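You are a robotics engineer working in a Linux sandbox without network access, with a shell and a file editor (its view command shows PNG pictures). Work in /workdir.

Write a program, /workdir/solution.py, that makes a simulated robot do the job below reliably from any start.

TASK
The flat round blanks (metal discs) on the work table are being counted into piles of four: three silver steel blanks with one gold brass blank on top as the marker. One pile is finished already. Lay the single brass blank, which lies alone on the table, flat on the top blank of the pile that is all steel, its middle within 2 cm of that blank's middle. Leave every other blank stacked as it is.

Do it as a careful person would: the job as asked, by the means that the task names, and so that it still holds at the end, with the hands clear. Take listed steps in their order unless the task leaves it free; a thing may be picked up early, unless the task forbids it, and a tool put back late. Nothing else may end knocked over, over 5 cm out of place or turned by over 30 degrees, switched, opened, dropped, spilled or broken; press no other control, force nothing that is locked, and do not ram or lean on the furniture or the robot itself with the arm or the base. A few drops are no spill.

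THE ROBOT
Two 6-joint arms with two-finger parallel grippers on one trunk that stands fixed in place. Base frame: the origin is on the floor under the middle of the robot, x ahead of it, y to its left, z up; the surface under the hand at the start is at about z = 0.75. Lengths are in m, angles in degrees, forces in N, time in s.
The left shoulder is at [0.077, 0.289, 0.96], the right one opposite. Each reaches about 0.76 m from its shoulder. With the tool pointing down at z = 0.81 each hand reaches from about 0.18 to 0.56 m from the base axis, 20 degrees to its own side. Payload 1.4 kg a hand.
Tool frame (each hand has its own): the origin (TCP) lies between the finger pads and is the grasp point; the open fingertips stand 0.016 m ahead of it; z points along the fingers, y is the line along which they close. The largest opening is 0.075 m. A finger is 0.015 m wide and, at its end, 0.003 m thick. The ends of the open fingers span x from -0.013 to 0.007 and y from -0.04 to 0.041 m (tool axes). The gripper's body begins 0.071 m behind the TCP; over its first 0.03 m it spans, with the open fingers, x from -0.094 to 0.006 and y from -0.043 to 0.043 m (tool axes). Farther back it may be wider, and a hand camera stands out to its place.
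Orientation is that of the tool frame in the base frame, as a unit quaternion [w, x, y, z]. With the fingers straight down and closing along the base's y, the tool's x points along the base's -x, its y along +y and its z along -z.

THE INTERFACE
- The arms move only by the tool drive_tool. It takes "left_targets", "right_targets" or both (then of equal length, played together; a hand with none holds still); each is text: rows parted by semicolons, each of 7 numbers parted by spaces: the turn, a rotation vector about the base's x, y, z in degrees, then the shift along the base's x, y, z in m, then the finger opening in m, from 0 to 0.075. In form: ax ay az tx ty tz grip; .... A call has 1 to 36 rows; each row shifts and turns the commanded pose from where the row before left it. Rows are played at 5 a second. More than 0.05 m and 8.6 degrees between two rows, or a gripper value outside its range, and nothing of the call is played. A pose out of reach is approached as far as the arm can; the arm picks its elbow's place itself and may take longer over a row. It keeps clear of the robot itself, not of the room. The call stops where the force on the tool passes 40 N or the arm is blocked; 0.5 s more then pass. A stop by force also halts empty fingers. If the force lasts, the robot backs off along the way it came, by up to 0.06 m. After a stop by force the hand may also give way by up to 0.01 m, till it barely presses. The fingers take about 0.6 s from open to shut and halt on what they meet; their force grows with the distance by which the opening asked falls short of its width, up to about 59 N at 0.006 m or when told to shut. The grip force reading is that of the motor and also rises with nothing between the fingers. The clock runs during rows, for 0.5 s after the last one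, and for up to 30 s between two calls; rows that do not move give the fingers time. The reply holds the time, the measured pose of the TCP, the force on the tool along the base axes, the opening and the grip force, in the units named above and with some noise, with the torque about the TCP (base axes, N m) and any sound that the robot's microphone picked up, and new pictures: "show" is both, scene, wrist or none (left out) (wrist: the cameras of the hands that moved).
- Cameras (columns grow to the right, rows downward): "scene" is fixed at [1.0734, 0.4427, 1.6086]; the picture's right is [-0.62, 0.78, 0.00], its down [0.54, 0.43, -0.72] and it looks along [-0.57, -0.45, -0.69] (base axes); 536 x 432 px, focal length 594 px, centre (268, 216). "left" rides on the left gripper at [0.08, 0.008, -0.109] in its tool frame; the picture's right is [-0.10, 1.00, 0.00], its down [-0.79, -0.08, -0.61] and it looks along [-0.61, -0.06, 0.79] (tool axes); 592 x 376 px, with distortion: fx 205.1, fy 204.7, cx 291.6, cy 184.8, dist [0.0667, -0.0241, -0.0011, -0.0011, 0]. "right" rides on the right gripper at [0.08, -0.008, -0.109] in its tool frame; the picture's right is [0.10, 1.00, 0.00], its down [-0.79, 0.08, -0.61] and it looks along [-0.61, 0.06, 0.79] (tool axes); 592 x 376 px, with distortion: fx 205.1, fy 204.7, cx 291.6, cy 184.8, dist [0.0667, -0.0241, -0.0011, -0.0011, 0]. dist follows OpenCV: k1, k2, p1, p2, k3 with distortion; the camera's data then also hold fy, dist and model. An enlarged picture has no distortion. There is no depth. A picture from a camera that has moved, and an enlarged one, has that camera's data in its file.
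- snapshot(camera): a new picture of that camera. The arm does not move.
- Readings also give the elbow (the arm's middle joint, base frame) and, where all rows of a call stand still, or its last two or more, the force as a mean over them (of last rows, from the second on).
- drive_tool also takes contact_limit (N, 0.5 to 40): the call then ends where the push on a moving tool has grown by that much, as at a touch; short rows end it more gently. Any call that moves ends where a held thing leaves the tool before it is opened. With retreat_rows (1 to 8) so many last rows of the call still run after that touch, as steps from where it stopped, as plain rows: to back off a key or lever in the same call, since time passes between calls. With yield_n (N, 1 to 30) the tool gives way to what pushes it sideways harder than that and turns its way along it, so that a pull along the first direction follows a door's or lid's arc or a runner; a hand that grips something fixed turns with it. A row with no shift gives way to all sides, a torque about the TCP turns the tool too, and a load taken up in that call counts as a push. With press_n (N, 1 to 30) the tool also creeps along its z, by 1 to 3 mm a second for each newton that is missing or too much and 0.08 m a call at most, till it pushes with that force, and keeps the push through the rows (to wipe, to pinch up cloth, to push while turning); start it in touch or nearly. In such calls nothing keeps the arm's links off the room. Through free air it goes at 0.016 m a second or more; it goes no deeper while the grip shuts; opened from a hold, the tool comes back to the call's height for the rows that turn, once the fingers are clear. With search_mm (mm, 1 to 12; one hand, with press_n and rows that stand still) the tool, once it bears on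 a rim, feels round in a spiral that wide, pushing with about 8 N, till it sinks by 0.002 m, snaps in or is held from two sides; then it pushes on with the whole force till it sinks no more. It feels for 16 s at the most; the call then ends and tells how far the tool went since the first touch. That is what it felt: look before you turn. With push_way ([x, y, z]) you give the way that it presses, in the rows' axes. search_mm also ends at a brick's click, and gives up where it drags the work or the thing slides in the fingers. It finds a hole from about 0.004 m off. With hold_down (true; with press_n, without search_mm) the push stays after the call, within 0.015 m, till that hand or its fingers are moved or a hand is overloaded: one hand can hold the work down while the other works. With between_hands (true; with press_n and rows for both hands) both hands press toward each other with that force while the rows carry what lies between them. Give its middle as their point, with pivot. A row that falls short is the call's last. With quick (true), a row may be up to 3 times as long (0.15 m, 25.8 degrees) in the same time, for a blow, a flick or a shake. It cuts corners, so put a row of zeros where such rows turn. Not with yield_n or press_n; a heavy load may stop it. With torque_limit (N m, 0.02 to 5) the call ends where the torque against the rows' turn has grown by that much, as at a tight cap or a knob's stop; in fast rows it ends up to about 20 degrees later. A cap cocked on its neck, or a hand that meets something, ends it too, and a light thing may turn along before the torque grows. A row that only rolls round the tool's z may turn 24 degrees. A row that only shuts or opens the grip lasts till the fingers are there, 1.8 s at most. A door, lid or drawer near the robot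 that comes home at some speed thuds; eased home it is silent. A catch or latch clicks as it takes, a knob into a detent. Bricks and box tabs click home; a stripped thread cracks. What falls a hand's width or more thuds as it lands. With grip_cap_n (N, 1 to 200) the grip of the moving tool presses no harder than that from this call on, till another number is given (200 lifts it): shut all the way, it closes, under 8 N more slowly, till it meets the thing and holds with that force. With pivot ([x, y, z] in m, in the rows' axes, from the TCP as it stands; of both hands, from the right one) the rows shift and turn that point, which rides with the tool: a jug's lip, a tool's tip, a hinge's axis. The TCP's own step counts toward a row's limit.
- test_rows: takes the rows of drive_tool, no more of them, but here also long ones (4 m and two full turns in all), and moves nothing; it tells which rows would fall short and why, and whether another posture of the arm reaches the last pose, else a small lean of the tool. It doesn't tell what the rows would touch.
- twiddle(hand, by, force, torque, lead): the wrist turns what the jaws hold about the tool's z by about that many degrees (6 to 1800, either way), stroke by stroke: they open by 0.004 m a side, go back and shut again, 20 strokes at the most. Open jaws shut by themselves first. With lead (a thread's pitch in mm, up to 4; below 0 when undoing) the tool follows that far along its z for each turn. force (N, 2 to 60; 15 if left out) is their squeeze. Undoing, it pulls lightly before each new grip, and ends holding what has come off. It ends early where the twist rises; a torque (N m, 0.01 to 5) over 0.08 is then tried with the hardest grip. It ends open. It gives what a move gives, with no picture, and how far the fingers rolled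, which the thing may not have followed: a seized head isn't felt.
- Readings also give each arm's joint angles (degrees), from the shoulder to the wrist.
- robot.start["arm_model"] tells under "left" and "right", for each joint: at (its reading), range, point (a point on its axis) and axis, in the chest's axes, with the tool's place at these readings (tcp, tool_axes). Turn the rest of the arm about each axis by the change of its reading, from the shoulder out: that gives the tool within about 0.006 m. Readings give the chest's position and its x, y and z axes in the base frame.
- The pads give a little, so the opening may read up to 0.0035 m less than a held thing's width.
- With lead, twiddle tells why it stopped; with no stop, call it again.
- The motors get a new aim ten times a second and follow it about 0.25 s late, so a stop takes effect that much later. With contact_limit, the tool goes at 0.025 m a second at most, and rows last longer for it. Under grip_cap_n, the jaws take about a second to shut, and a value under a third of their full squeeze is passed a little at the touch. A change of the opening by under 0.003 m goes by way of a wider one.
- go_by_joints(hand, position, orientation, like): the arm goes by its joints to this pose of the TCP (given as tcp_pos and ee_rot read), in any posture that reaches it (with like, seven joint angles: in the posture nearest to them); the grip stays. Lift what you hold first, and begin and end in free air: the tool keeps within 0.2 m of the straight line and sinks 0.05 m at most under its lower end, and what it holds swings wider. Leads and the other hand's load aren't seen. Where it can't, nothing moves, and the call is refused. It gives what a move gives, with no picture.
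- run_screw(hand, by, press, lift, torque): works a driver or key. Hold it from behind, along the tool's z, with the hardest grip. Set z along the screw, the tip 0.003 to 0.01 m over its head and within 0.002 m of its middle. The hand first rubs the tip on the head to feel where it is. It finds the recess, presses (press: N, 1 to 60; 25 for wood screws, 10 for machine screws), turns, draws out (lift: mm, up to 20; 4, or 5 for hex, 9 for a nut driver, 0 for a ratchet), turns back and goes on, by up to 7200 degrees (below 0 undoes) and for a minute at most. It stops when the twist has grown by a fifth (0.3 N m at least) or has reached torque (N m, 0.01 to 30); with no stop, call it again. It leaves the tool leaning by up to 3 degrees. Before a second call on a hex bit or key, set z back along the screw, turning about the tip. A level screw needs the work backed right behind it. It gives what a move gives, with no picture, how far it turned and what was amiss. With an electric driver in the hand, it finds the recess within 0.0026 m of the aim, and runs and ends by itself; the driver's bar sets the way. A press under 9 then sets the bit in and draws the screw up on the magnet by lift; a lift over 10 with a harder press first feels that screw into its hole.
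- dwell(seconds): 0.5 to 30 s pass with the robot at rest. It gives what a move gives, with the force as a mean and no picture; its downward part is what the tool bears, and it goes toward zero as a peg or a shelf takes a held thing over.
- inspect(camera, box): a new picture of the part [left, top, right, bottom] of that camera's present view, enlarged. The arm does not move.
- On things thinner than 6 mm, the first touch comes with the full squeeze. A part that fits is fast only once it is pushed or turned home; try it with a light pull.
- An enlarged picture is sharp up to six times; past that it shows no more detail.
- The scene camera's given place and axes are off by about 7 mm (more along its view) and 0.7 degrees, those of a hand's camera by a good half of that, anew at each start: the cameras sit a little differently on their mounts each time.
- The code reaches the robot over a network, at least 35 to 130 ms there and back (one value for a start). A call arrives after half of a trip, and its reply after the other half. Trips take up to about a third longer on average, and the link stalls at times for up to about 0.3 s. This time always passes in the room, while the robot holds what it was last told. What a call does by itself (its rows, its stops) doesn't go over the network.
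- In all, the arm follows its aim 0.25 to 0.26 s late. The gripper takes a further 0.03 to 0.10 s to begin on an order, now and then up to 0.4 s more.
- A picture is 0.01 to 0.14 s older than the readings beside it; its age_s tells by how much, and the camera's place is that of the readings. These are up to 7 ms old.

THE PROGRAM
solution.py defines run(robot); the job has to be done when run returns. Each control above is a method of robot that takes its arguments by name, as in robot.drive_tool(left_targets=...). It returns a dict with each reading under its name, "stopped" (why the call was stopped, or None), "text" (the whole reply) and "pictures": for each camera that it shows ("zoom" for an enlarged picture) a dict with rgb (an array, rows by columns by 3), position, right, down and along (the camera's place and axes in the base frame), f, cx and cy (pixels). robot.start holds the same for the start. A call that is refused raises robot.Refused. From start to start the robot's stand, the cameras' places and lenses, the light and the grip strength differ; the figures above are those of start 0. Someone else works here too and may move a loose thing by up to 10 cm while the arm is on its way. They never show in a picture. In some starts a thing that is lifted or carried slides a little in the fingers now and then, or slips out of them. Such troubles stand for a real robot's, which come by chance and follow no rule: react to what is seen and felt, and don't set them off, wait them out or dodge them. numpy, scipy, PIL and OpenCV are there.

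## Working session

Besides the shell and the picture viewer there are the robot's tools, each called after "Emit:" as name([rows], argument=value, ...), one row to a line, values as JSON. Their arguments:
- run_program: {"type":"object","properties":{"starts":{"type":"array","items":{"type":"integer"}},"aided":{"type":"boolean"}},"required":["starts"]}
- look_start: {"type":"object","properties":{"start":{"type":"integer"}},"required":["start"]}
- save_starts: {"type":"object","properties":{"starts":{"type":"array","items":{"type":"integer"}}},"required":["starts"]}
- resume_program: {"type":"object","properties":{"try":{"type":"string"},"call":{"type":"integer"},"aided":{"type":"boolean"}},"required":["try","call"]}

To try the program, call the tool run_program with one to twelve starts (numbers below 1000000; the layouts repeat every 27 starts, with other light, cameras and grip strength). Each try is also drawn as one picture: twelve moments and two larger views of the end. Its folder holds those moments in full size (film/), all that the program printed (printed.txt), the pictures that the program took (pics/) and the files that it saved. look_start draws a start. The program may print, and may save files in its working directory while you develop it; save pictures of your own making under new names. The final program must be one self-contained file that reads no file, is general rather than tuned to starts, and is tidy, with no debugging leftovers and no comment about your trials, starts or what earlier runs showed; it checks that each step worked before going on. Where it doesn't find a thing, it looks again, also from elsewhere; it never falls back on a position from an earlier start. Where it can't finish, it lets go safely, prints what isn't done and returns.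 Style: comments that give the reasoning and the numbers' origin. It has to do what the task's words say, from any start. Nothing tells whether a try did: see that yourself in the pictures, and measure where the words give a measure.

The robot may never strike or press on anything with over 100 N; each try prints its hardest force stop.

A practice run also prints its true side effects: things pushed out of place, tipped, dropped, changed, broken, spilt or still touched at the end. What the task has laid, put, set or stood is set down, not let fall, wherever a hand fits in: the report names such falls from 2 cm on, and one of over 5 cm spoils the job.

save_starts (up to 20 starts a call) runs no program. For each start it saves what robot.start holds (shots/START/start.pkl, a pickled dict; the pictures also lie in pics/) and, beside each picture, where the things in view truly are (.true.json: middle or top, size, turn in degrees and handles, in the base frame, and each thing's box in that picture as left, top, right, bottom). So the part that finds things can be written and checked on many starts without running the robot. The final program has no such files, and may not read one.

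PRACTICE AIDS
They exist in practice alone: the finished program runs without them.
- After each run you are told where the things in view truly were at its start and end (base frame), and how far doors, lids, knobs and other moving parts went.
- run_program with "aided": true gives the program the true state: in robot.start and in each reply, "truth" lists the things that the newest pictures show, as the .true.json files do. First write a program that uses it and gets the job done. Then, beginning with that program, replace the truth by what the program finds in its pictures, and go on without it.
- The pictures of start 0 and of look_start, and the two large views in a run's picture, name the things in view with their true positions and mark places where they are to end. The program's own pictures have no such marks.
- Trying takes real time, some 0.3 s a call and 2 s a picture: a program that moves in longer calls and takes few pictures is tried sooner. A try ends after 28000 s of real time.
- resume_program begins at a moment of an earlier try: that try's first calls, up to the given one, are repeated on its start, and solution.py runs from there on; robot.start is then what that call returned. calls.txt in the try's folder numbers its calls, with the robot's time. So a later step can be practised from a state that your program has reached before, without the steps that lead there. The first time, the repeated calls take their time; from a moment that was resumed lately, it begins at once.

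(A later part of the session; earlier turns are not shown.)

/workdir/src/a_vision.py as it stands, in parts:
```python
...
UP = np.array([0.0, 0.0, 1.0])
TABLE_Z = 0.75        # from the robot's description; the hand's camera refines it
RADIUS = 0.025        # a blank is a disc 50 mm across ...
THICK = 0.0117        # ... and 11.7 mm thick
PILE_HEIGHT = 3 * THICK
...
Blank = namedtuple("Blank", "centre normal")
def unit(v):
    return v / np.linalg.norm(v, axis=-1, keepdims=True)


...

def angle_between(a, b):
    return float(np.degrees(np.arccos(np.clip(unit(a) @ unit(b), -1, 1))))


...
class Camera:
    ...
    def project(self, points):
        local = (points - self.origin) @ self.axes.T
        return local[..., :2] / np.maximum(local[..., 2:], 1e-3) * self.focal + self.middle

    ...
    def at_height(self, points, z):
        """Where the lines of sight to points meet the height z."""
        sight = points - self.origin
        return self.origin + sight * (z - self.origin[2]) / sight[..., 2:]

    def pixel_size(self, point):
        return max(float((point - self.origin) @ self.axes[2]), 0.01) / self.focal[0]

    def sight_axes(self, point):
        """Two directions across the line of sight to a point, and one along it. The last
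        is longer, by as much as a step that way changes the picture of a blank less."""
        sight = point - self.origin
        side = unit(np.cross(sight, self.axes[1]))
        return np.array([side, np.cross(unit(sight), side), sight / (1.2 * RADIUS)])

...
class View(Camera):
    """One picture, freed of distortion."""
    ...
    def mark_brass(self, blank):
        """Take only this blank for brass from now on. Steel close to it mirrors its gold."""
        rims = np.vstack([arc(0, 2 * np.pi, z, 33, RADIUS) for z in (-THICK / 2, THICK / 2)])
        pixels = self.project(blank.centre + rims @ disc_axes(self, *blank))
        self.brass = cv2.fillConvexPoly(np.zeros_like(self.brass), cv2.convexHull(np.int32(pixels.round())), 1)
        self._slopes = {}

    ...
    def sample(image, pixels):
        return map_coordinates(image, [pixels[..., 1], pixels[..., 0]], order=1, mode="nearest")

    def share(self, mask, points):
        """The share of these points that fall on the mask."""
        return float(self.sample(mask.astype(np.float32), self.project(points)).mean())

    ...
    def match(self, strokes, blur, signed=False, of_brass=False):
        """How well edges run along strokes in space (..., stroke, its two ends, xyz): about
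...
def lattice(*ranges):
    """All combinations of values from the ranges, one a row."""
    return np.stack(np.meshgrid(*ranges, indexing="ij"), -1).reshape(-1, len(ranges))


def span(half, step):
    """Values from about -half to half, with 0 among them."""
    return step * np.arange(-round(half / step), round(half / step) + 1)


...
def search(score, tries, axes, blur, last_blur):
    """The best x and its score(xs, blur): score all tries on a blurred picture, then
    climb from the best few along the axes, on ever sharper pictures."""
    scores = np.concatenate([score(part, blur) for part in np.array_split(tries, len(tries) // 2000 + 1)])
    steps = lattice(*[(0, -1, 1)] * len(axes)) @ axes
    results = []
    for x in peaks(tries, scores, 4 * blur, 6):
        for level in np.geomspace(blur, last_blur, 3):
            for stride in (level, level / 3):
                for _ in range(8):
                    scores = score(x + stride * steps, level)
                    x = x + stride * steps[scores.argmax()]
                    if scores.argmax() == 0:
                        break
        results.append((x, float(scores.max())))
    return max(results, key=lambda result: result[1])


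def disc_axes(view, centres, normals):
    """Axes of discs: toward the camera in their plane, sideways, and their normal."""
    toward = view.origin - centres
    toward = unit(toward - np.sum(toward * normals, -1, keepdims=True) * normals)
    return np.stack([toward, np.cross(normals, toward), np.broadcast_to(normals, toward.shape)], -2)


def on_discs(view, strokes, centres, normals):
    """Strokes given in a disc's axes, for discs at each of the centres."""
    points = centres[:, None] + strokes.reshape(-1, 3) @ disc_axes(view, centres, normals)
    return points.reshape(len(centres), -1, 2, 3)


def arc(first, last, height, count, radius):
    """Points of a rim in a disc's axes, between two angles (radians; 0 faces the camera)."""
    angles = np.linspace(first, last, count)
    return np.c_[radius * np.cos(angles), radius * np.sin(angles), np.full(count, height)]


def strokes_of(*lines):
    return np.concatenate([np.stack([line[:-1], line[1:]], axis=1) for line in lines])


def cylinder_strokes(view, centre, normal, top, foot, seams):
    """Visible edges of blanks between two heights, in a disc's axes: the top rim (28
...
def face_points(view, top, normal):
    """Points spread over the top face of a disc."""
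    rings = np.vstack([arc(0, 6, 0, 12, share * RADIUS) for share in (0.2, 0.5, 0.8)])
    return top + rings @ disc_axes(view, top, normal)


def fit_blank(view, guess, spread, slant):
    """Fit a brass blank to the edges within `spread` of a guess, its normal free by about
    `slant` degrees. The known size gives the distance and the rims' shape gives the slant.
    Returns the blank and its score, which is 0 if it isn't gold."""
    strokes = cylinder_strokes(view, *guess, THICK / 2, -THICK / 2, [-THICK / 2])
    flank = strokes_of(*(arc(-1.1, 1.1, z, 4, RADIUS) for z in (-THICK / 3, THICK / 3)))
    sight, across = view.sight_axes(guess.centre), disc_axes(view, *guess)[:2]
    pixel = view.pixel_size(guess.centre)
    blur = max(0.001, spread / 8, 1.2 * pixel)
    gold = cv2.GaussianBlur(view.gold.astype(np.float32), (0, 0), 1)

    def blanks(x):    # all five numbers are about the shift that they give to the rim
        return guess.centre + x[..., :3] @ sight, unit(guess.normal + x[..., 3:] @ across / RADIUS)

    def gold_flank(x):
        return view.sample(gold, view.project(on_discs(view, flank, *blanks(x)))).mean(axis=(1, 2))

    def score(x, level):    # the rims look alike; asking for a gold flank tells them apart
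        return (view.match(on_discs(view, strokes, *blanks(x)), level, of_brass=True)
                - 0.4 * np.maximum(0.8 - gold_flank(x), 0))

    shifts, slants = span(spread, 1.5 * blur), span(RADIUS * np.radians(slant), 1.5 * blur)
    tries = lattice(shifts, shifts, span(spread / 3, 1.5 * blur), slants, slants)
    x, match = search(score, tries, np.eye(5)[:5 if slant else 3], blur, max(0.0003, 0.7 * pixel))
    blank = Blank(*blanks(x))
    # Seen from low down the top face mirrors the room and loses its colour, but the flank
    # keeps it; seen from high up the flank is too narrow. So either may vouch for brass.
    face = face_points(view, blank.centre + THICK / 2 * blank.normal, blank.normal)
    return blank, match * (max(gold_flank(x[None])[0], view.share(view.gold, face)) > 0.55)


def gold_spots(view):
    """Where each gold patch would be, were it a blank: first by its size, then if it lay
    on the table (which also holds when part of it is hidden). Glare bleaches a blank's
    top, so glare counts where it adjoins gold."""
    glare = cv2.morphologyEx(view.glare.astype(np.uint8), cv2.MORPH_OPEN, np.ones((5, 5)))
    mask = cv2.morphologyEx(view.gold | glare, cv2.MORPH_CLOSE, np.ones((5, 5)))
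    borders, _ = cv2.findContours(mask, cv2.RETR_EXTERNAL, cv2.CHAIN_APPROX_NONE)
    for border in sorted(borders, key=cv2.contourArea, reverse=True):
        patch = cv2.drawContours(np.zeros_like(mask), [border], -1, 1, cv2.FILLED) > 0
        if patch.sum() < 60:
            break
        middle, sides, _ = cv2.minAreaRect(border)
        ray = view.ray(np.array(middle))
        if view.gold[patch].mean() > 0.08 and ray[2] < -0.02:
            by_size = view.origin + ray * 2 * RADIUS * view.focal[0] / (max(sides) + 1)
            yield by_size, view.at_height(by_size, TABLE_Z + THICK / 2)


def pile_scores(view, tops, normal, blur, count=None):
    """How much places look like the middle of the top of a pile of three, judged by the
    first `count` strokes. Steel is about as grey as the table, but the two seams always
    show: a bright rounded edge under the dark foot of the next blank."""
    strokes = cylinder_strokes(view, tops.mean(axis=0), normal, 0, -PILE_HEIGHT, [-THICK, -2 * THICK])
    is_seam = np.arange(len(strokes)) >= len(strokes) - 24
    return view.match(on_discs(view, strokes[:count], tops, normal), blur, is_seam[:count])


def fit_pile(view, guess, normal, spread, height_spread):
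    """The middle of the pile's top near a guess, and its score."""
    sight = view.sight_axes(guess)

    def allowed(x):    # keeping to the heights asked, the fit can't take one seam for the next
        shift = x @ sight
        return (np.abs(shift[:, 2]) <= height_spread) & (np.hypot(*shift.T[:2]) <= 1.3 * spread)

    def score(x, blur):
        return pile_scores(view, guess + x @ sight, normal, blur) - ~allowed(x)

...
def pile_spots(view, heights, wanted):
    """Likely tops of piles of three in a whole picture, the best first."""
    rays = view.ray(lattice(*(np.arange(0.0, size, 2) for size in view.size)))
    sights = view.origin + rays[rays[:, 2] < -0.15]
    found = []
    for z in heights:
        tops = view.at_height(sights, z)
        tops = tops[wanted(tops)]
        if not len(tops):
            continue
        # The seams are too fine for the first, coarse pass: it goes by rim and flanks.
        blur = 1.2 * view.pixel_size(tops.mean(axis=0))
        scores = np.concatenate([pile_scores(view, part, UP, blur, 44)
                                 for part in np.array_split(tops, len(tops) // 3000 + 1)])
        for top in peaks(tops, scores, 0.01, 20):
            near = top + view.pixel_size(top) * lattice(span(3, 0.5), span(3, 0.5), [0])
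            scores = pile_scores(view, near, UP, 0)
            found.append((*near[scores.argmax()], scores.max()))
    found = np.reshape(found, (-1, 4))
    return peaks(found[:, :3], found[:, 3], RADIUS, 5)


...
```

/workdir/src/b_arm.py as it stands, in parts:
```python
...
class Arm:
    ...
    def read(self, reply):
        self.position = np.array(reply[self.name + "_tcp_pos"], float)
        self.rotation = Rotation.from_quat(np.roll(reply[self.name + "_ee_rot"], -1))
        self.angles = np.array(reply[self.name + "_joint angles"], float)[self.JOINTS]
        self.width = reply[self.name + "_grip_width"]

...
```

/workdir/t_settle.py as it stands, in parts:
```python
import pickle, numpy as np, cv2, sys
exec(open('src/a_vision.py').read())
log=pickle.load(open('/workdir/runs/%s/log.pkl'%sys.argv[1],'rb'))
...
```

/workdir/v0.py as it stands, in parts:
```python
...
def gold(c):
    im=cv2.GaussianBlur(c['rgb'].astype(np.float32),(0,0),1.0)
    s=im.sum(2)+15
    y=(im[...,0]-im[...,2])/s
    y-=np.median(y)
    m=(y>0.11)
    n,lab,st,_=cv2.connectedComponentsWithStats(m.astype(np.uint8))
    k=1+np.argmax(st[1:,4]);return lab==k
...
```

```bash
cd /workdir && sed -n 420,500p src/c_job.py; cat src/z_debug.py; cat summ.py show.py; ls runs | tail -30
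```

```text
        self.carry(spot)
        self.set_down(spot)

    # ---- checking and ending

    def lies_well(self, blank, top):
        """Whether a blank lies flat on the middle of a pile's top."""
        up, offset = self.arm.up_at(top), blank.centre - top
        return (np.linalg.norm(np.cross(offset, up)) < GOOD_ENOUGH
                and abs(offset @ up - THICK / 2) < 0.004 and angle_between(blank.normal, up) < 10)

    def check_pile(self):
        """Draw the hand back and see that the blank lies well, on three steel ones."""
        arm = self.arm
        arm.shift(-0.035 * arm.outward(self.pile), pace=0.01)
        blank = self.measure_blank(arm.name, self.pile + THICK / 2 * UP)
        top = self.pile_under(arm.name, blank) if blank else None
        if top is None or not self.lies_well(blank, top):
            raise Trouble("the brass blank is not seen lying flat on the pile's middle")

    def put_back(self):
        """Take a blank that is still in the fingers back to where it came from."""
        if self.arm.holding():
            if level_distance(self.held_blank().centre, self.taken_from) > 0.02:
                self.carry(self.taken_from, self.plan.swing)
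            self.set_down(self.taken_from, self.plan.swing)

    def step_back(self):
        """Draw the working hand back and up: clear of the blanks, and seeing more of them."""
        arm = self.arm
        arm.rise(SAFE_Z)
        reach = level_distance(arm.position, arm.shoulder)
        if reach > 0.5:
            back = arm.position - min(reach - 0.48, 0.1) * arm.outward(arm.position)
            arm.move(np.r_[back[:2], TABLE_Z + 0.13], arm.level_hand(back, LEAST_LEAN))

    def clear_hand(self):
        """Leave the hand empty and clear, whatever went before. If the blank can't be put
        back, it is set down where it is."""
        for step in (self.put_back, self.lower, self.let_go, self.step_back) if self.arm else ():
            try:
                step()
            except (Trouble, self.robot.Refused) as error:
                print("While clearing the hand:", error)

    def attempt(self):
        """Do the job from a new look. Raises Trouble unless it is seen to be done."""
        centre = self.find_blank()
        if self.first_seen is None:
            self.first_seen = centre
        if self.pile is None or (self.pile_missed and not self.is_on_pile(centre)):
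            self.pile, self.pile_missed = self.find_pile(), False
        if not self.take_blank(centre):
            return
        if not self.plan.direct:
            self.pass_to_other_hand()
            raise Trouble("the hand that got at the brass blank does not reach the pile")
        self.lay_on_pile()
        self.check_pile()


def run(robot):
    job = Job(robot)
    for _ in range(ATTEMPTS):
        try:
            job.attempt()
            trouble = None
        except (Trouble, robot.Refused) as error:
            trouble = str(error)
            print("Trouble:", trouble)
        job.clear_hand()
        if trouble is None:
            print("The brass blank lies on the steel pile.")
            return
    print("Not done: the brass blank is not known to lie on the steel pile;", trouble)


# ---------------- development only
import pickle as _pk, functools as _ft, time as _tm
np.set_printoptions(precision=1, suppress=True, linewidth=200)
_notes, _log, _last = [], [], {}
def _note(*a): _notes.append(' '.join(str(x) for x in a))
def _mm(v): return str(np.round(np.asarray(v, float) * 1e3, 1)).replace('  ', ' ')
class _Robot:
    def __init__(s, r): s._r = r; s.start = r.start; s.Refused = r.Refused; _log.append(('start', {}, r.start))
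    def __getattr__(s, n):
        def f(**kw):
            r = getattr(s._r, n)(**kw); _log.append((n, kw, r)); _last.update(r)
            if r.get('stopped'): _note('STOP', r['stopped'])
            if 'sound' in r['text'] or 'heard' in r['text']: _note('SOUND', [l for l in r['text'].split('\n') if 'sound' in l or 'heard' in l])
            return r
        return f
def _wrap(name, fmt):
    g = globals()[name]
    def f(*a, **k):
        r = g(*a, **k); _note('   #%d' % (len(_log) - 1), name, fmt(r, *a)); return r
    globals()[name] = f
def _tb():
    t = [t['centre'] for t in _last.get('truth', []) if t['name'] == 'brass blank' and t['centre'][0] < .79]
    return 'true ' + _mm(t[0]) if t else ''
_wrap('fit_blank', lambda r, *a: '%s n %s s %.2f %s' % (_mm(r[0].centre), np.degrees(r[0].normal[:2]), r[1], _tb()))
_wrap('fit_pile', lambda r, *a: '%s s %.2f' % (_mm(r[0]), r[1]))
_wrap('fit_fingers', lambda r, *a: '%s s %.2f' % (_mm(r[0]), r[1]))
_mv = Arm.move
def _move(s, p, R, **k):
    d = p - s.position
    try: _mv(s, p, R, **k)
    finally: _note('  move', s.name[0], 't', _last.get('clock'), 'by', _mm(d), 'err', _mm(s.position - p), '%.1fdeg' % np.degrees((s.rotation * R.inv()).magnitude()), 'elbow', s.angles[2], 'w', s.width, 'bias', s.bias)
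Arm.move = _move
for _n in 'plan_for approach line_up grasp bring_near_pile carry set_down check_pile clear_hand pass_to_other_hand find_blank find_pile see_pile_and_held see_held lies_well'.split():
    def _mk(n, g):
        def f(s, *a, **k):
            if n not in ('plan_for', 'see_pile_and_held', 'see_held', 'lies_well'): _note(n)
            try: r = g(s, *a, **k)
            except Trouble as e: _note('TROUBLE in', n, e); raise
            if n == 'plan_for': _note('plan', r.arm.name, r[1:])
            if n == 'lies_well' and s.is_on_pile(a[0].centre): _note('lies_well', r, _mm(a[0].centre - a[1]))
            if n == 'see_held': _note('  held', _mm(s.held.centre - s.arm.tip()), 'lean %.1f roll %.1f' % (np.degrees(np.arctan2(s.held.normal[0], -s.held.normal[2])), np.degrees(s.held.normal[1])))
            if n == 'see_pile_and_held': _note('  apart', _mm(r))
            return r
        return f
    setattr(Job, _n, _mk(_n, getattr(Job, _n)))
_run = run
def run(robot):
    try: _run(_Robot(robot))
    finally:
        open('notes.txt', 'w').write('\n'.join(_notes) + '\n'); _pk.dump(_log, open('log.pkl', 'wb'))
import sys, pickle, glob, re, numpy as np
np.set_printoptions(precision=0, suppress=True)
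for d in sorted(glob.glob('runs/%s_*'%sys.argv[1]), key=lambda s:int(s.split('start')[1])):
    log=pickle.load(open(d+'/log.pkl','rb')); notes=open(d+'/notes.txt').read()
    tr=[]
    for i,(m,k,r) in enumerate(log):
        t=[t['centre'] for t in r.get('truth',[]) if t['name']=='brass blank' and t['centre'][0]<.79]
        if t: tr.append((i,np.array(t[0]),r.get('left_grip_width')))
    ev=[]
    w=0.075
    for (i,a,wa),(j,b,wb) in zip(tr,tr[1:]):
        w=wb or w
        if a[2]<.758 and b[2]<.758 and np.linalg.norm(a-b)>.012: ev.append('moved #%d %s'%(j,(b-a)[:2]*1e3))
    top=max([t[1][2] for t in tr],default=0)
    sc={n:[float(x) for x in re.findall(n+r' .*? s (-?\d\.\d+)',notes)] for n in ('fit_blank','fit_pile','fit_fingers')}
    print(d[5:], 'top %.0f'%((top-.7558)*1e3) if tr else '', ev, ' '.join('%s %.2f'%(n[4:],min(v)) for n,v in sc.items() if v), 'apart', re.findall(r'apart (\S+)',notes), 'T:', [t[:48] for t in re.findall(r'TROUBLE in (\w+ .*)',notes)])
import sys, pickle, numpy as np, cv2
# usage: show.py out cols width run:call ...
out, cols, width = sys.argv[1], int(sys.argv[2]), int(sys.argv[3])
ims=[]; cache={}
for a in sys.argv[4:]:
    run, c = a.split(':')[:2]
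    if run not in cache: cache[run]=pickle.load(open('runs/%s/log.pkl'%run,'rb'))
    r=cache[run][int(c)][2]
    p=r['pictures']; k=a.split(':')[2] if a.count(':')>1 else list(p)[0]
    im=np.asarray(p[k]['rgb']).astype(np.uint8)[...,::-1]
    im=cv2.resize(im,(width,int(width*376/592)),interpolation=cv2.INTER_CUBIC)
    cv2.putText(im,a,(4,14),cv2.FONT_HERSHEY_SIMPLEX,0.45,(0,255,0),1); ims.append(im)
while len(ims)%cols: ims.append(np.zeros_like(ims[0]))
cv2.imwrite(out,np.vstack([np.hstack(ims[i:i+cols]) for i in range(0,len(ims),cols)]))
003_start0
004_start0
004_start13
004_start14
005_start0
005_start10
006_start1
006_start11
006_start12
006_start14
006_start2
006_start3
006_start4
006_start5
006_start6
006_start7
006_start8
006_start9
007_start7
008_start7
009_start7
010_start11
010_start12
010_start15
010_start16
010_start17
010_start18
010_start19
010_start9
```

```bash
cd /workdir && grep -v '^  move' runs/010_start9/notes.txt | sed -n '/#8[0-9] /,$p' | cut -c1-150 | head -70; echo; grep -E 'fit_pile|TROUBLE|^[a-z]' runs/010_start12/notes.txt | cut -c1-120 | head -70
```

```text
   #80 fit_blank [574.3 -32.8 747.3] n [3.2 0.2] s 0.54 true [577. -37. 756.]
grasp
   #83 fit_blank [575.1 -33.3 766.8] n [2.7 0.3] s 0.55 true [576. -37. 774.]
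  held [-5.2 0.9 -0.8] lean -44.6 roll 0.2
bring_near_pile
   #84 fit_blank [574.6 -32.8 767.2] n [2.9 0.3] s 0.53 true [576. -37. 774.]
  held [-4.9 0.9 -1.5] lean -44.8 roll 0.3
   #85 fit_pile [650.3 17.2 773.8] s 0.59
  apart 90.3
carry
STOP stopped in row 13 (left hand): the held thing left the tool; the commanded pose is now the measured one
TROUBLE in carry the left arm was stopped: stopped in row 13 (left hand): the held thing left the tool; the commanded pose is now the measured one
clear_hand
find_blank
   #92 fit_blank [604.4 -11.6 741.1] n [0. 0.] s 0.16 true [620. -8. 769.]
   #94 fit_blank [610.2 -4.6 761.2] n [-25.7 -17.7] s 0.63 true [620. -8. 769.]
plan left (46, 30, True)
approach
   #96 fit_blank [613.6 -6.9 756.1] n [-24.1 -17.6] s 0.55 true [620. -8. 769.]
   #97 fit_pile [661.  23.5 790.2] s 0.15
plan left (46, 30, True)
line_up
   #100 fit_blank [619.3 -3.9 759. ] n [-25.9 -19.3] s 0.52 true [620. -8. 769.]
   #102 fit_blank [618.1 -2.7 759.9] n [-25.  -19.3] s 0.56 true [620. -8. 769.]
   #104 fit_blank [617.  -5.7 758.7] n [-25.4 -19.4] s 0.55 true [620. -8. 769.]
grasp
TROUBLE in grasp the fingers did not shut on the brass blank
clear_hand
find_blank
   #110 fit_blank [431.4 -13.7 518. ] n [0. 0.] s 0.00 true [632. -16. 775.]
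   #110 fit_blank [ 835.5  13.3 1009.3] n [0. 0.] s -0.00 true [632. -16. 775.]
   #112 fit_blank [619.6 -2.4 762.5] n [ 0.1 -4. ] s 0.22 true [632. -16. 775.]
   #115 fit_blank [633.8 -26.1 744.8] n [-14.9  -5.4] s 0.25 true [632. -16. 775.]
   #119 fit_blank [607.5 -12.7 762.8] n [-14.5   2.7] s 0.08 true [632. -16. 775.]
   #119 fit_blank [965.7 -91.6 525.4] n [-9.7  4.4] s 0.16 true [632. -16. 775.]
   #120 fit_blank [853.1 56.6 751.7] n [ 4.3 -0.1] s 0.59 true [632. -16. 775.]
   #120 fit_blank [1389.8  29.  673.8] n [12.7  2.4] s 0.21 true [632. -16. 775.]
   #125 fit_blank [666.1 17.4 778.1] n [-0.4 16.3] s 0.24 true [632. -16. 775.]
   #129 fit_blank [677.9 31.1 749.2] n [4.3 5.4] s 0.07 true [632. -16. 775.]
TROUBLE in find_blank the lone brass blank is not to be seen within reach
clear_hand
find_blank
   #133 fit_blank [671.  29.3 753.2] n [4.8 6.5] s 0.09 true [632. -16. 775.]
   #137 fit_blank [628.3 -26.6 746.7] n [-13.5  -7.1] s 0.26 true [632. -16. 775.]
   #137 fit_blank [1229. -418.1 271.5] n [-29.2  24. ] s 0.37 true [632. -16. 775.]
   #141 fit_blank [601.3 -8.6 763.7] n [ 5.2 -0.5] s 0.08 true [632. -16. 775.]
   #141 fit_blank [985.4 -94.7 511. ] n [-6.3  6.5] s 0.16 true [632. -16. 775.]
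   #142 fit_blank [853.9 56.4 751.1] n [ 4.1 -0.3] s 0.59 true [632. -16. 775.]
   #142 fit_blank [1389.9  29.  672.6] n [12.5  1.6] s 0.18 true [632. -16. 775.]
   #147 fit_blank [648.  7.1 789.4] n [ 1.1 12.7] s 0.22 true [632. -16. 775.]
   #151 fit_blank [666.4 27.8 755.8] n [5.2 7.4] s 0.09 true [632. -16. 775.]
TROUBLE in find_blank the lone brass blank is not to be seen within reach
clear_hand
find_blank
   #155 fit_blank [616.4 13.2 794.1] n [-15.2   1.5] s 0.13 true [632. -16. 775.]
   #159 fit_blank [610.5 -10.7 757.5] n [ 3.1 -5.2] s 0.20 true [632. -16. 775.]
   #163 fit_blank [598.3 -7.3 770.3] n [-4.3  4.5] s 0.09 true [632. -16. 775.]
   #163 fit_blank [951.6 -84.6 532.6] n [-3.7 -6.6] s 0.15 true [632. -16. 775.]
   #164 fit_blank [854.5 56.8 751.2] n [4.1 0.2] s 0.59 true [632. -16. 775.]
   #164 fit_blank [1391.9  29.5 672.7] n [11.8  2. ] s 0.20 true [632. -16. 775.]
   #165 fit_blank [ 362.4 -1434.7  770.7] n [ 3.5 17.5] s 0.17 true [632. -16. 775.]
   #165 fit_blank [ 294.4 -1662.1  572.1] n [2.9 1.8] s 0.49 true [632. -16. 775.]
   #170 fit_blank [655.4 11.8 784.7] n [-2.2  9.2] s 0.21 true [632. -16. 775.]
   #174 fit_blank [662.4 27. 757.8] n [6.  6.6] s 0.08 true [632. -16. 775.]
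TROUBLE in find_blank the lone brass blank is not to be seen within reach
clear_hand
find_blank
   #178 fit_blank [636.1 18.3 773.4] n [ 7.1 10. ] s 0.08 true [632. -16. 775.]
   #182 fit_blank [623.8 -23.3 749.9] n [-13.8  -8.4] s 0.27 true [632. -16. 775.]
   #186 fit_blank [633. -18.1 745.2] n [-20.5  12.2] s 0.09 true [632. -16. 775.]

find_blank
find_pile
   #4 fit_pile [ 617.4 -221.9 797.3] s 0.25
plan right (30, 0, True)
approach
plan right (30, 0, True)
line_up
plan right (30, 0, True)
approach
   #17 fit_pile [ 593. -246.9 785.6] s 0.06
plan right (30, 0, True)
line_up
grasp
bring_near_pile
   #28 fit_pile [ 588.2 -252.5 788.9] s 0.05
TROUBLE in see_pile_and_held the pile is not seen where it was
clear_hand
carry
set_down
find_blank
find_pile
   #39 fit_pile [ 620.8 -218.5 802.7] s 0.24
plan right (30, 0, True)
approach
   #42 fit_pile [ 593. -250.  786.2] s 0.07
plan right (30, 0, True)
line_up
grasp
bring_near_pile
   #55 fit_pile [ 581.8 -248.5 787.5] s 0.05
TROUBLE in see_pile_and_held the pile is not seen where it was
clear_hand
carry
set_down
find_blank
find_pile
   #66 fit_pile [ 617.4 -221.  797.8] s 0.25
plan right (30, 0, True)
approach
   #69 fit_pile [ 582.7 -240.2 793.7] s 0.06
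plan right (30, 0, True)
line_up
grasp
bring_near_pile
   #82 fit_pile [ 583. -247.2 788. ] s 0.05
TROUBLE in see_pile_and_held the pile is not seen where it was
clear_hand
carry
set_down
find_blank
find_pile
   #93 fit_pile [ 618.2 -221.2 798.6] s 0.24
plan right (30, 0, True)
approach
   #96 fit_pile [ 600.4 -251.7 784.9] s 0.08
plan right (30, 0, True)
line_up
grasp
bring_near_pile
   #109 fit_pile [ 589.4 -255.7 787.2] s 0.02
TROUBLE in see_pile_and_held the pile is not seen where it was
clear_hand
carry
set_down
find_blank
find_pile
   #120 fit_pile [ 617.4 -221.  797.9] s 0.25
plan right (30, 0, True)
approach
   #123 fit_pile [ 596. -249.9 786.2] s 0.06
```

```bash
cd /workdir && python3 - <<'E'
import glob,re,numpy as np
from collections import defaultdict
S=defaultdict(list); N=[]
for d in sorted(glob.glob('runs/006_*')+glob.glob('runs/010_*')):
    ctx=''
    for l in open(d+'/notes.txt'):
        if re.match('[a-z_]+$',l.strip()) and l[0]!=' ': ctx=l.strip()
        m=re.search(r'(fit_\w+) .* s (-?\d\.\d+)',l)
        if m: S[m[1],ctx].append(float(m[2]))
        m=re.search(r'fit_blank .* n \[(.*?)\] s (\S+)',l)
        if m and ctx in('approach','line_up','check_pile') and float(m[2])>.28: N.append((round(float(np.hypot(*map(float,m[1].split()))),1),d[5:]))
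for k,v in sorted(S.items()): print(k,len(v),np.sort(v)[:14],np.median(v))
print(sorted(N)[-25:])
E
```

```text
('fit_blank', 'approach') 49 [0.44 0.46 0.47 0.48 0.48 0.48 0.49 0.49 0.5  0.5  0.5  0.5  0.5  0.5 ] 0.53
('fit_blank', 'bring_near_pile') 18 [0.48 0.49 0.5  0.5  0.5  0.51 0.53 0.53 0.53 0.54 0.54 0.55 0.56 0.56] 0.535
('fit_blank', 'carry') 38 [0.41 0.41 0.42 0.43 0.44 0.45 0.45 0.46 0.47 0.47 0.47 0.48 0.49 0.49] 0.5
('fit_blank', 'check_pile') 7 [0.52 0.54 0.54 0.59 0.6  0.6  0.62] 0.59
('fit_blank', 'find_blank') 88 [-0.    0.    0.07  0.08  0.08  0.08  0.08  0.08  0.08  0.09  0.09  0.09
  0.09  0.09] 0.52
('fit_blank', 'grasp') 35 [0.47 0.48 0.49 0.49 0.49 0.49 0.49 0.5  0.5  0.5  0.5  0.5  0.52 0.52] 0.54
('fit_blank', 'is_done') 14 [0.44 0.47 0.48 0.49 0.51 0.52 0.54 0.55 0.56 0.57 0.61 0.62 0.63 0.64] 0.545
('fit_blank', 'line_up') 134 [0.16 0.34 0.44 0.46 0.46 0.46 0.46 0.46 0.46 0.48 0.48 0.48 0.48 0.48] 0.55
('fit_fingers', 'approach') 22 [0.34 0.37 0.41 0.43 0.44 0.45 0.46 0.46 0.47 0.48 0.49 0.51 0.52 0.54] 0.5
('fit_pile', 'approach') 46 [0.06 0.06 0.06 0.06 0.07 0.08 0.15 0.35 0.35 0.36 0.37 0.39 0.4  0.43] 0.505
('fit_pile', 'bring_near_pile') 18 [0.01 0.02 0.05 0.05 0.05 0.53 0.54 0.54 0.55 0.55 0.56 0.56 0.56 0.56] 0.55
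('fit_pile', 'carry') 37 [0.17 0.18 0.25 0.3  0.31 0.31 0.36 0.36 0.37 0.37 0.37 0.37 0.39 0.4 ] 0.41
('fit_pile', 'check_pile') 7 [0.36 0.37 0.38 0.38 0.39 0.4  0.44] 0.38
('fit_pile', 'find_pile') 29 [0.24 0.24 0.25 0.25 0.25 0.36 0.38 0.39 0.42 0.45 0.45 0.52 0.59 0.6 ] 0.61
('fit_pile', 'is_done') 14 [0.09 0.3  0.32 0.34 0.35 0.36 0.37 0.37 0.37 0.37 0.39 0.39 0.4  0.41] 0.37
[(5.6, '010_start17'), (5.7, '010_start12'), (5.7, '010_start17'), (5.7, '010_start17'), (5.8, '006_start7'), (5.8, '010_start15'), (5.9, '010_start17'), (5.9, '010_start17'), (5.9, '010_start18'), (6.1, '010_start15'), (6.1, '010_start15'), (6.2, '010_start17'), (6.2, '010_start18'), (6.2, '010_start18'), (6.3, '006_start7'), (6.4, '006_start7'), (6.4, '010_start17'), (6.4, '010_start18'), (6.8, '010_start18'), (7.1, '010_start15'), (7.5, '010_start17'), (29.8, '010_start9'), (31.6, '010_start9'), (32.0, '010_start9'), (32.3, '010_start9')]
```

```bash
cd /workdir && grep -E 'fit_pile .* s 0\.(1[0-9]|2[0-9])' runs/006_*/notes.txt runs/010_*/notes.txt | cut -c1-110; python3 show.py m0.png 3 500 010_start9:92 010_start9:94 010_start9:97 010_start9:112 010_start9:115 010_start9:119 010_start9:125 010_start9:129 010_start9:137
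```

```text
runs/006_start11/notes.txt:   #27 fit_pile [610.3 46.4 795.5] s 0.17
runs/006_start12/notes.txt:   #27 fit_pile [649.7 89.8 787. ] s 0.18
runs/006_start2/notes.txt:   #21 fit_pile [606.9 56.6 784.4] s 0.25
runs/010_start12/notes.txt:   #4 fit_pile [ 617.4 -221.9 797.3] s 0.25
runs/010_start12/notes.txt:   #39 fit_pile [ 620.8 -218.5 802.7] s 0.24
runs/010_start12/notes.txt:   #66 fit_pile [ 617.4 -221.  797.8] s 0.25
runs/010_start12/notes.txt:   #93 fit_pile [ 618.2 -221.2 798.6] s 0.24
runs/010_start12/notes.txt:   #120 fit_pile [ 617.4 -221.  797.9] s 0.25
runs/010_start9/notes.txt:   #97 fit_pile [661.  23.5 790.2] s 0.15
```

View /workdir/m0.png

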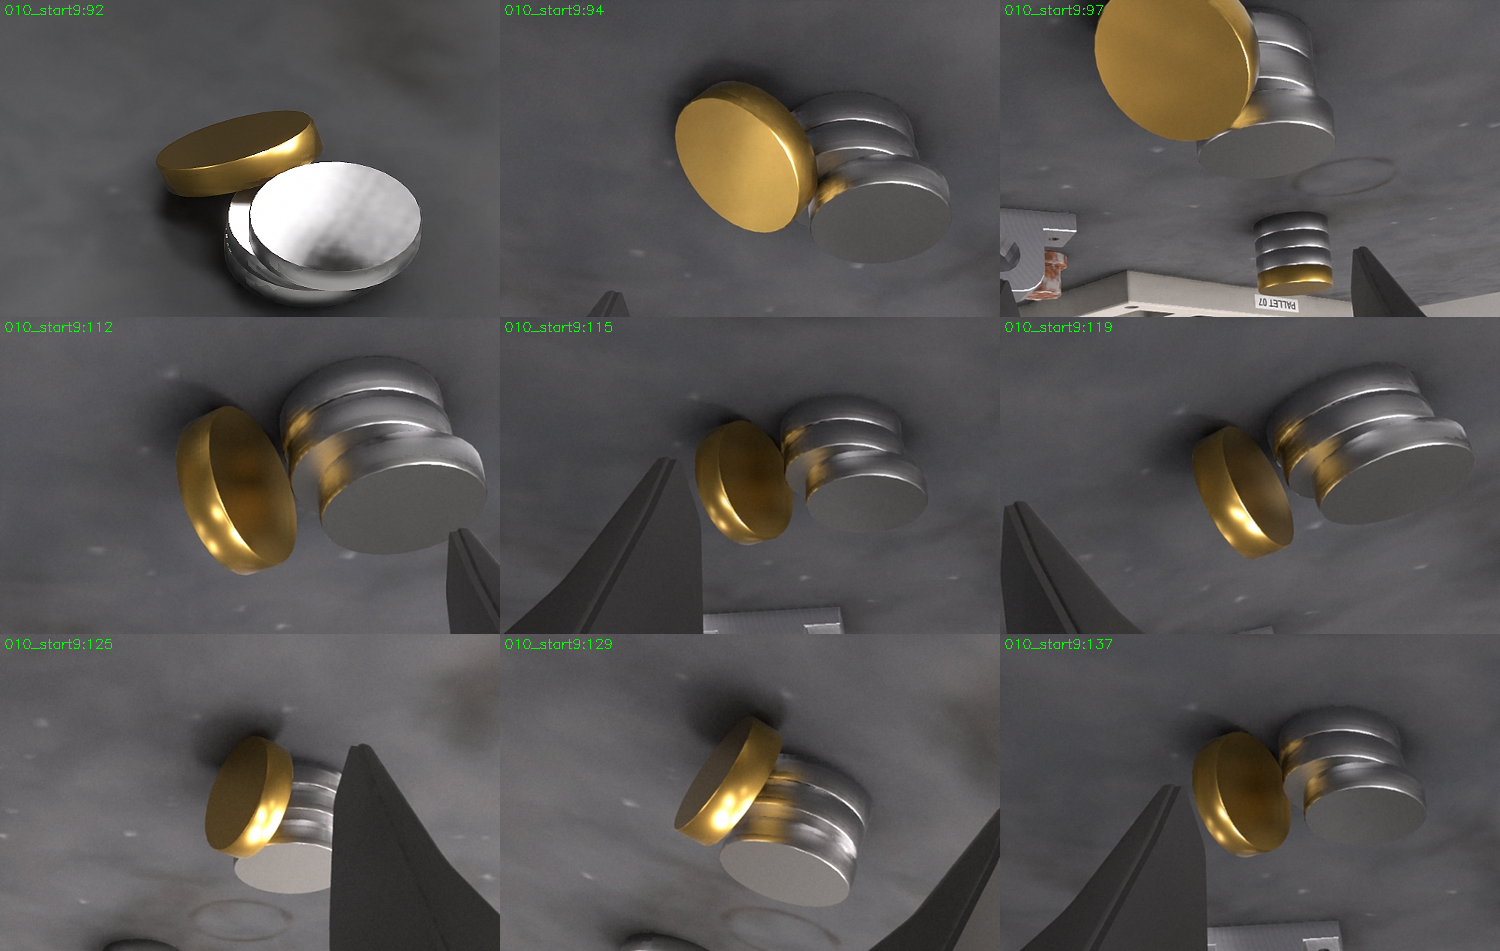

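```bash
cd /workdir && cp -r src src_010 && grep -ho 'roll \S*' runs/010_*/notes.txt | awk '{print $2}' | sort -n | sed -n '1,3p;$p' && python3 - <<'E'
import re
s=open('src/a_vision.py').read()

s=s.replace('''def angle_between(a, b):
    return float(np.degrees(np.arccos(np.clip(unit(a) @ unit(b), -1, 1))))
''','''def best_of(fits):
    """Of pairs of a thing and its score, the one that scores highest."""
    return max(fits, key=lambda fit: fit[1], default=(None, 0))


def slant_of(blank, up=UP):
    return float(np.degrees(np.arccos(min(abs(blank.normal @ up), 1))))


def is_tipped(blank):
    """A flat blank reads as slanted by up to 8 degrees; one edge up on another makes 14."""
    return slant_of(blank) > 11


def half_height(slant):
    """From the middle of a slanted blank down to its lowest point."""
    return THICK / 2 * np.cos(np.radians(slant)) + RADIUS * np.sin(np.radians(slant))
''')
s=s.replace('''    return max(results, key=lambda result: result[1])
''','''    return best_of(results)
''')
s=s.replace('''    Returns the blank and its score, which is 0 if it isn't gold."""
''','''    Returns the blank, its normal toward the camera, and its score: 0 if it isn't gold."""
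    guess = Blank(guess.centre, guess.normal * np.sign((view.origin - guess.centre) @ guess.normal))
''')
s=s.replace('''def gold_spots(view):''','''def fit_tipped_blank(view, centre):
    """Fit a brass blank that may lean any way, or stand on its edge."""
    normals = Rotation.from_euler("ZY", lattice(range(0, 360, 36), (30, 55, 80)), degrees=True).apply(UP)
    rough, _ = best_of(fit_blank(view, Blank(centre, normal), 0.012, 0) for normal in normals)
    return fit_blank(view, rough, 0.008, 15)


def gold_spots(view):''')
s=s.replace('''def pile_scores(view, tops, normal, blur, count=None):
    """How much places look like the middle of the top of a pile of three, judged by the
    first `count` strokes. Steel is about as grey as the table, but the two seams always
    show: a bright rounded edge under the dark foot of the next blank."""
    strokes = cylinder_strokes(view, tops.mean(axis=0), normal, 0, -PILE_HEIGHT, [-THICK, -2 * THICK])
    is_seam = np.arange(len(strokes)) >= len(strokes) - 24
    return view.match(on_discs(view, strokes[:count], tops, normal), blur, is_seam[:count])


def fit_pile(view, guess, normal, spread, height_spread):
    """The middle of the pile's top near a guess, and its score."""
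''','''def pile_scores(view, tops, normal, blur, height=PILE_HEIGHT, seams=(-THICK, -2 * THICK)):
    """How much places look like the middle of a pile's top. Steel is about as grey as the
    table, but the seams always show: a bright rounded edge under the dark foot of the
    next blank."""
    strokes = cylinder_strokes(view, tops.mean(axis=0), normal, 0, -height, seams)
    is_seam = np.arange(len(strokes)) >= len(strokes) - 12 * len(seams)
    return view.match(on_discs(view, strokes, tops, normal), blur, is_seam)


def fit_pile(view, guess, normal, spread, height_spread, **shape):
    """The middle of the pile's top near a guess, and its score."""
''')
s=s.replace("return pile_scores(view, guess + x @ sight, normal, blur) - ~allowed(x)","return pile_scores(view, guess + x @ sight, normal, blur, **shape) - ~allowed(x)")
s=s.replace("pile_scores(view, part, UP, blur, 44)","pile_scores(view, part, UP, blur, seams=())")
open('src/a_vision.py','w').write(s)
E
cat > t_tip.py <<'E'
import pickle, time, numpy as np
exec(open('src/a_vision.py').read())
np.set_printoptions(precision=1, suppress=True)
log=pickle.load(open('runs/010_start9/log.pkl','rb'))
for c in (92,94,96,110,112,115,119,125,129,137,141,147,151):
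    v=View(log[c][2]['pictures']['zoom']); t=time.time()
    sp=list(gold_spots(v))[0]
    cam=log[c][1]['camera']
    b,s=fit_tipped_blank(v,sp[0])
    n=b.normal*np.sign(b.normal[2])
    print(c,cam,sp[0]*1e3,b.centre*1e3,'slant %.0f az %.0f'%(slant_of(b),np.degrees(np.arctan2(n[1],n[0]))),'%.2f'%s,'%.1fs'%(time.time()-t))
    if cam!='scene' and s>.3:
        v.mark_brass(b); g=np.r_[b.centre[:2]+[.035,.025],b.centre[2]-half_height(slant_of(b))+PILE_HEIGHT]
        for sh in ({},dict(height=THICK,seams=[-THICK])):
            p,s=fit_pile(v,g,unit(np.array([.05,0,1])),.03,.008,**sh); print('     ',(p-b.centre)*1e3,'%.2f'%s)
print([ (t['name'],t['centre']) for t in log[96][2]['truth'] if 'blank' in t['name']])
print([ (t['name'],t['centre']) for t in log[115][2]['truth'] if 'blank' in t['name']])
E
python3 t_tip.py
```

```text
-1.6
-1.3
-1.3
1.2
92 scene [675.9  -0.6 815.5] [624.8  -9.  759.7] slant 37 az -145 0.63 14.1s
94 left [590.2  13.5 785. ] [609.1  -3.8 762.4] slant 34 az -143 0.64 9.4s
      [41.1 28.7 12.4] 0.16
      [39.8 29.6 13.6] 0.30
96 left [597.6  -5.6 765.9] [614.4  -6.8 755.8] slant 33 az -145 0.56 16.5s
      [35.3 28.7 15.5] 0.19
      [49.  29.5  9.4] 0.30
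110 scene [641.4 -18.1 770.6] [633.8 -17.8 761.2] slant 88 az 91 0.67 15.5s
112 left [610.    1.6 772.1] [645.5 -18.7 747.7] slant 54 az 144 0.31 15.1s
      [45.9 33.2 16.2] 0.09
      [13.8 45.5 16.3] 0.22
115 left [595.8   7.  779.2] [ 726.4 -108.2  660.5] slant 48 az 134 0.36 11.4s
      [43.6 -9.6  4.7] 0.09
      [ 7.5 10.2 20.5] 0.15
119 left [603.3  -8.4 761.4] [732.4 -50.  683.6] slant 81 az 100 0.31 7.2s
      [35.9 55.9 11.6] 0.15
      [25.5 61.8  9.4] 0.18
125 right [642.4  -4.8 784.7] [648.4  -0.2 781.9] slant 60 az 136 0.40 7.4s
      [19.  23.8 15.3] 0.17
      [25.1 27.5 11.4] 0.23
129 right [615.5   8.8 781.5] [951.  117.4 591.2] slant 38 az 150 0.25 10.0s
137 left [609.9 -16.2 763.5] [ 715.7 -104.5  665.7] slant 34 az 145 0.38 12.2s
      [19.9 -0.2 23.6] 0.11
      [ 3.5 11.  24.2] 0.15
141 left [603.9  -8.7 760.5] [622.8 -15.9 748.5] slant 89 az 88 0.41 14.9s
      [ 5.5 39.8  7.3] 0.29
      [21.9 43.7 12.1] 0.38
147 right [642.5  -4.1 784.9] [923.3 171.4 623.3] slant 35 az -154 0.31 12.8s
      [71.8 28.  20. ] 0.07
      [21.5 39.1 21.3] 0.17
151 right [614.    8.1 782.4] [785.3  57.6 701.1] slant 31 az 41 0.20 13.9s
[('brass blank', [0.62, -0.008, 0.769]), ('steel blank', [0.659, 0.021, 0.779]), ('steel blank', [0.651, 0.015, 0.767]), ('steel blank', [0.651, 0.014, 0.756]), ('steel blank', [0.863, 0.057, 0.767]), ('steel blank', [0.863, 0.057, 0.756])]
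[('brass blank', [0.632, -0.016, 0.775]), ('steel blank', [0.66, 0.024, 0.779]), ('steel blank', [0.652, 0.019, 0.767]), ('steel blank', [0.651, 0.018, 0.756])]
```

```bash
cd /workdir && python3 - <<'E'
s=open('src/a_vision.py').read()
a=s.index('def fit_blank'); b=s.index('def gold_spots')
new='''def fit_blank(view, guess, spread, slant):
    """Fit a brass blank to the edges within `spread` of a guess, its normal free by about
    `slant` degrees. The known size gives the distance and the rims' shape gives the slant.
    Returns the blank, its normal toward the camera, and its score: 0 if it isn't gold."""
    strokes = cylinder_strokes(view, *guess, THICK / 2, -THICK / 2, [-THICK / 2])
    flank = strokes_of(*(arc(-1.1, 1.1, z, 4, RADIUS) for z in (-THICK / 3, THICK / 3)))
    sight, across = view.sight_axes(guess.centre), disc_axes(view, *guess)[:2]
    pixel, rise = view.pixel_size(guess.centre), RADIUS * np.radians(slant)
    blur = max(0.001, spread / 8, rise / 12, 1.2 * pixel)
    gold = cv2.GaussianBlur(view.gold.astype(np.float32), (0, 0), 1)

    def blanks(x):    # all five numbers are about the shift that they give to the rim
        centres = guess.centre + x[..., :3] @ sight
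        normals = Rotation.from_rotvec(x[..., 3:] @ across / RADIUS).apply(guess.normal)
        return centres, normals * np.sign(np.sum((view.origin - centres) * normals, -1, keepdims=True))

    def gold_flank(x):
        return view.sample(gold, view.project(on_discs(view, flank, *blanks(x)))).mean(axis=(1, 2))

    def score(x, level):
        # The rims look alike; asking for a gold flank tells them apart. A fit that is
        # much too small and far could cling to any speck.
        return (view.match(on_discs(view, strokes, *blanks(x)), level, of_brass=True)
                - 0.4 * np.maximum(0.8 - gold_flank(x), 0) - (x[:, 2] > 0.4 * RADIUS))

    shifts, slants = span(spread, 1.5 * blur), span(rise, 1.5 * blur)
    tries = lattice(shifts, shifts, span(spread / 3, 1.5 * blur), slants, slants)
    x, match = search(score, tries, np.eye(5)[:5 if slant else 3], blur, max(0.0003, 0.7 * pixel))
    blank = Blank(*blanks(x))
    # Seen from low down the top face mirrors the room and loses its colour, but the flank
    # keeps it; seen from high up the flank is too narrow. So either may vouch for brass.
    face = face_points(view, blank.centre + THICK / 2 * blank.normal, blank.normal)
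    return blank, match * (max(gold_flank(x[None])[0], view.share(view.gold, face)) > 0.55)


'''
open('src/a_vision.py','w').write(s[:a]+new+s[b:])
t=open('t_tip.py').read().replace("fit_tipped_blank(v,sp[0])","fit_blank(v,Blank(v.at_height(sp[0],TABLE_Z+.02) if cam=='scene' else sp[0],UP),.024,90)")
open('t_tip.py','w').write(t)
E
python3 t_tip.py
```

```text
92 scene [675.9  -0.6 815.5] [623.5  -9.2 758.2] slant 38 az -144 0.62 12.5s
94 left [590.2  13.5 785. ] [610.5  -4.9 760.9] slant 33 az -146 0.63 11.7s
      [40.1 29.5 13.6] 0.16
      [37.9 31.  15.6] 0.31
96 left [597.6  -5.6 765.9] [612.6  -6.  756.5] slant 89 az -29 0.45 12.0s
      [45.  28.8 11.5] 0.18
      [44.8 28.7 11.6] 0.31
110 scene [641.4 -18.1 770.6] [635.4 -17.6 763.2] slant 88 az 91 0.67 7.9s
112 left [610.    1.6 772.1] [622.  -11.5 764.7] slant 88 az 91 0.57 15.1s
      [ 6.9 38.8  8.4] 0.24
      [32.3 37.9  4.6] 0.36
115 left [595.8   7.  779.2] [616.2 -16.2 761.2] slant 89 az 91 0.53 10.0s
      [12.6 40.3  2.8] 0.17
      [27.5 40.4  7.9] 0.38
119 left [603.3  -8.4 761.4] [622.  -14.  749.5] slant 87 az 91 0.54 11.0s
      [ 7.3 39.2  6.2] 0.26
      [22.9 41.9 11.3] 0.40
125 right [642.4  -4.8 784.7] [651.1   0.  779.9] slant 84 az 91 0.51 13.6s
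      [50.5 49.7  4.2] 0.17
      [21.5 26.6 13.8] 0.23
129 right [615.5   8.8 781.5] [700.8  26.8 734.2] slant 78 az 99 0.29 9.6s
137 left [609.9 -16.2 763.5] [613.6 -18.7 761.6] slant 89 az 90 0.53 9.0s
      [11.7 40.7  3.8] 0.17
      [28.6 39.9  7.4] 0.35
141 left [603.9  -8.7 760.5] [621.8 -14.1 749.2] slant 87 az 91 0.54 8.5s
      [ 6.8 37.9  6.3] 0.27
      [22.8 41.9 11.4] 0.38
147 right [642.5  -4.1 784.9] [650.4   0.2 780.7] slant 84 az 91 0.50 7.0s
      [61.5 52.6  5.8] 0.14
      [46.3 53.   4.3] 0.21
151 right [614.    8.1 782.4] [679.8  21.  745.4] slant 78 az 99 0.30 8.9s
[('brass blank', [0.62, -0.008, 0.769]), ('steel blank', [0.659, 0.021, 0.779]), ('steel blank', [0.651, 0.015, 0.767]), ('steel blank', [0.651, 0.014, 0.756]), ('steel blank', [0.863, 0.057, 0.767]), ('steel blank', [0.863, 0.057, 0.756])]
[('brass blank', [0.632, -0.016, 0.775]), ('steel blank', [0.66, 0.024, 0.779]), ('steel blank', [0.652, 0.019, 0.767]), ('steel blank', [0.651, 0.018, 0.756])]
```

```bash
cd /workdir && python3 - <<'E'
s=open('src/a_vision.py').read()
s=s.replace('''def gold_spots(view):''','''def fit_tipped_blank(view, centre):
    """Fit a brass blank that may lean any way. Its rim looks the same with the normal
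    mirrored in the line of sight, so both are tried."""
    rough, _ = fit_blank(view, Blank(centre, UP), RADIUS, 90)
    sight = unit(view.origin - rough.centre)
    mirrored = 2 * (rough.normal @ sight) * sight - rough.normal
    return best_of(fit_blank(view, Blank(rough.centre, normal), 0.006, 7) for normal in (rough.normal, mirrored))


def gold_spots(view):''')
open('src/a_vision.py','w').write(s)
E
cat > t_one.py <<'E'
import pickle, time, glob, re, numpy as np
exec(open('src/a_vision.py').read())
np.set_printoptions(precision=1, suppress=True)
log=pickle.load(open('runs/010_start9/log.pkl','rb'))
for c in (94,96,100,104,112,129):
    v=View(log[c][2]['pictures']['zoom']); t=time.time()
    b,s=fit_tipped_blank(v,list(gold_spots(v))[0][0]); n=b.normal*np.sign(b.normal[2])
    print(c,b.centre*1e3,'slant %.0f az %.0f'%(slant_of(b),np.degrees(np.arctan2(n[1],n[0]))),'%.2f'%s,'%.1fs'%(time.time()-t))
for d in sorted(glob.glob('runs/010_*')):
    log=pickle.load(open(d+'/log.pkl','rb')); b=None; ctx=''; out=[]
    for l in open(d+'/notes.txt'):
        if re.match('[a-z_]+$',l.strip()) and l[0]!=' ': ctx=l.strip()
        m=re.search(r'#(\d+) fit_blank \[(.*?)\] n \[(.*?)\]',l)
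        if m:
            n=np.radians(list(map(float,m[3].split()))); b=Blank(np.array(m[2].split(),float)/1e3,np.r_[n,np.sqrt(max(1-n@n,0))])
        m=re.search(r'#(\d+) fit_pile \[(.*?)\] s (\S+)',l)
        if m and ctx!='find_pile' and len(out)<9:
            v=View(log[int(m[1])][2]['pictures']['zoom']); v.mark_brass(b); p=np.array(m[2].split(),float)/1e3
            q,s=fit_pile(v,p+[.005,-.005,.003],unit(np.array([.05,0,1])),.025,.008,height=THICK,seams=[-THICK])
            out.append('%s %s>%.2f d%.0f'%(ctx[:3],m[3],s,np.linalg.norm(q-p)*1e3))
    print(d[5:],' | '.join(out))
E
time python3 t_one.py
```

```text
94 [609.2  -3.8 762.3] slant 34 az -143 0.64 13.6s
96 [614.8  -6.9 755.5] slant 32 az -145 0.55 11.6s
100 [619.4  -4.  759. ] slant 34 az -144 0.53 10.3s
104 [618.1  -5.7 758.5] slant 34 az -144 0.53 9.8s
112 [621.8 -11.3 765. ] slant 88 az 91 0.57 9.2s
129 [641.3   6.8 766.2] slant 84 az 91 0.49 9.9s
010_start11 app 0.58>0.38 d2 | bri 0.55>0.31 d9 | car 0.50>0.41 d8 | che 0.38>0.26 d3
010_start12 app 0.06>0.18 d13 | bri 0.05>0.13 d21 | app 0.07>0.20 d16 | bri 0.05>0.14 d9 | app 0.06>0.21 d11 | bri 0.05>0.15 d7 | app 0.08>0.18 d19 | bri 0.02>0.14 d22 | app 0.06>0.19 d13
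010_start15 app 0.58>0.36 d6 | app 0.56>0.36 d3 | app 0.57>0.35 d3 | app 0.56>0.35 d3 | bri 0.54>0.33 d4 | car 0.49>0.40 d6 | che 0.44>0.30 d2
010_start16 app 0.06>0.38 d26 | bri 0.54>0.37 d3 | car 0.48>0.39 d7 | car 0.36>0.28 d2 | che 0.37>0.26 d26
010_start17 app 0.40>0.32 d9 | bri 0.56>0.31 d3 | app 0.53>0.42 d0 | bri 0.55>0.31 d7 | app 0.49>0.38 d1 | bri 0.56>0.36 d10 | app 0.51>0.40 d1 | bri 0.53>0.34 d10 | car 0.46>0.40 d5
010_start18 app 0.49>0.33 d3 | app 0.46>0.28 d7 | bri 0.56>0.34 d8 | car 0.37>0.29 d3 | car 0.47>0.39 d5 | che 0.40>0.32 d3
010_start19 app 0.50>0.48 d1 | bri 0.62>0.59 d0 | car 0.45>0.41 d0 | car 0.43>0.42 d5 | che 0.38>0.32 d1
010_start9 app 0.55>0.56 d0 | app 0.56>0.57 d2 | bri 0.62>0.65 d1 | app 0.60>0.61 d1 | bri 0.60>0.55 d1 | app 0.57>0.57 d2 | bri 0.59>0.59 d0 | app 0.15>0.19 d19
real	1m30.908s
user	1m17.870s
sys	0m2.031s
```

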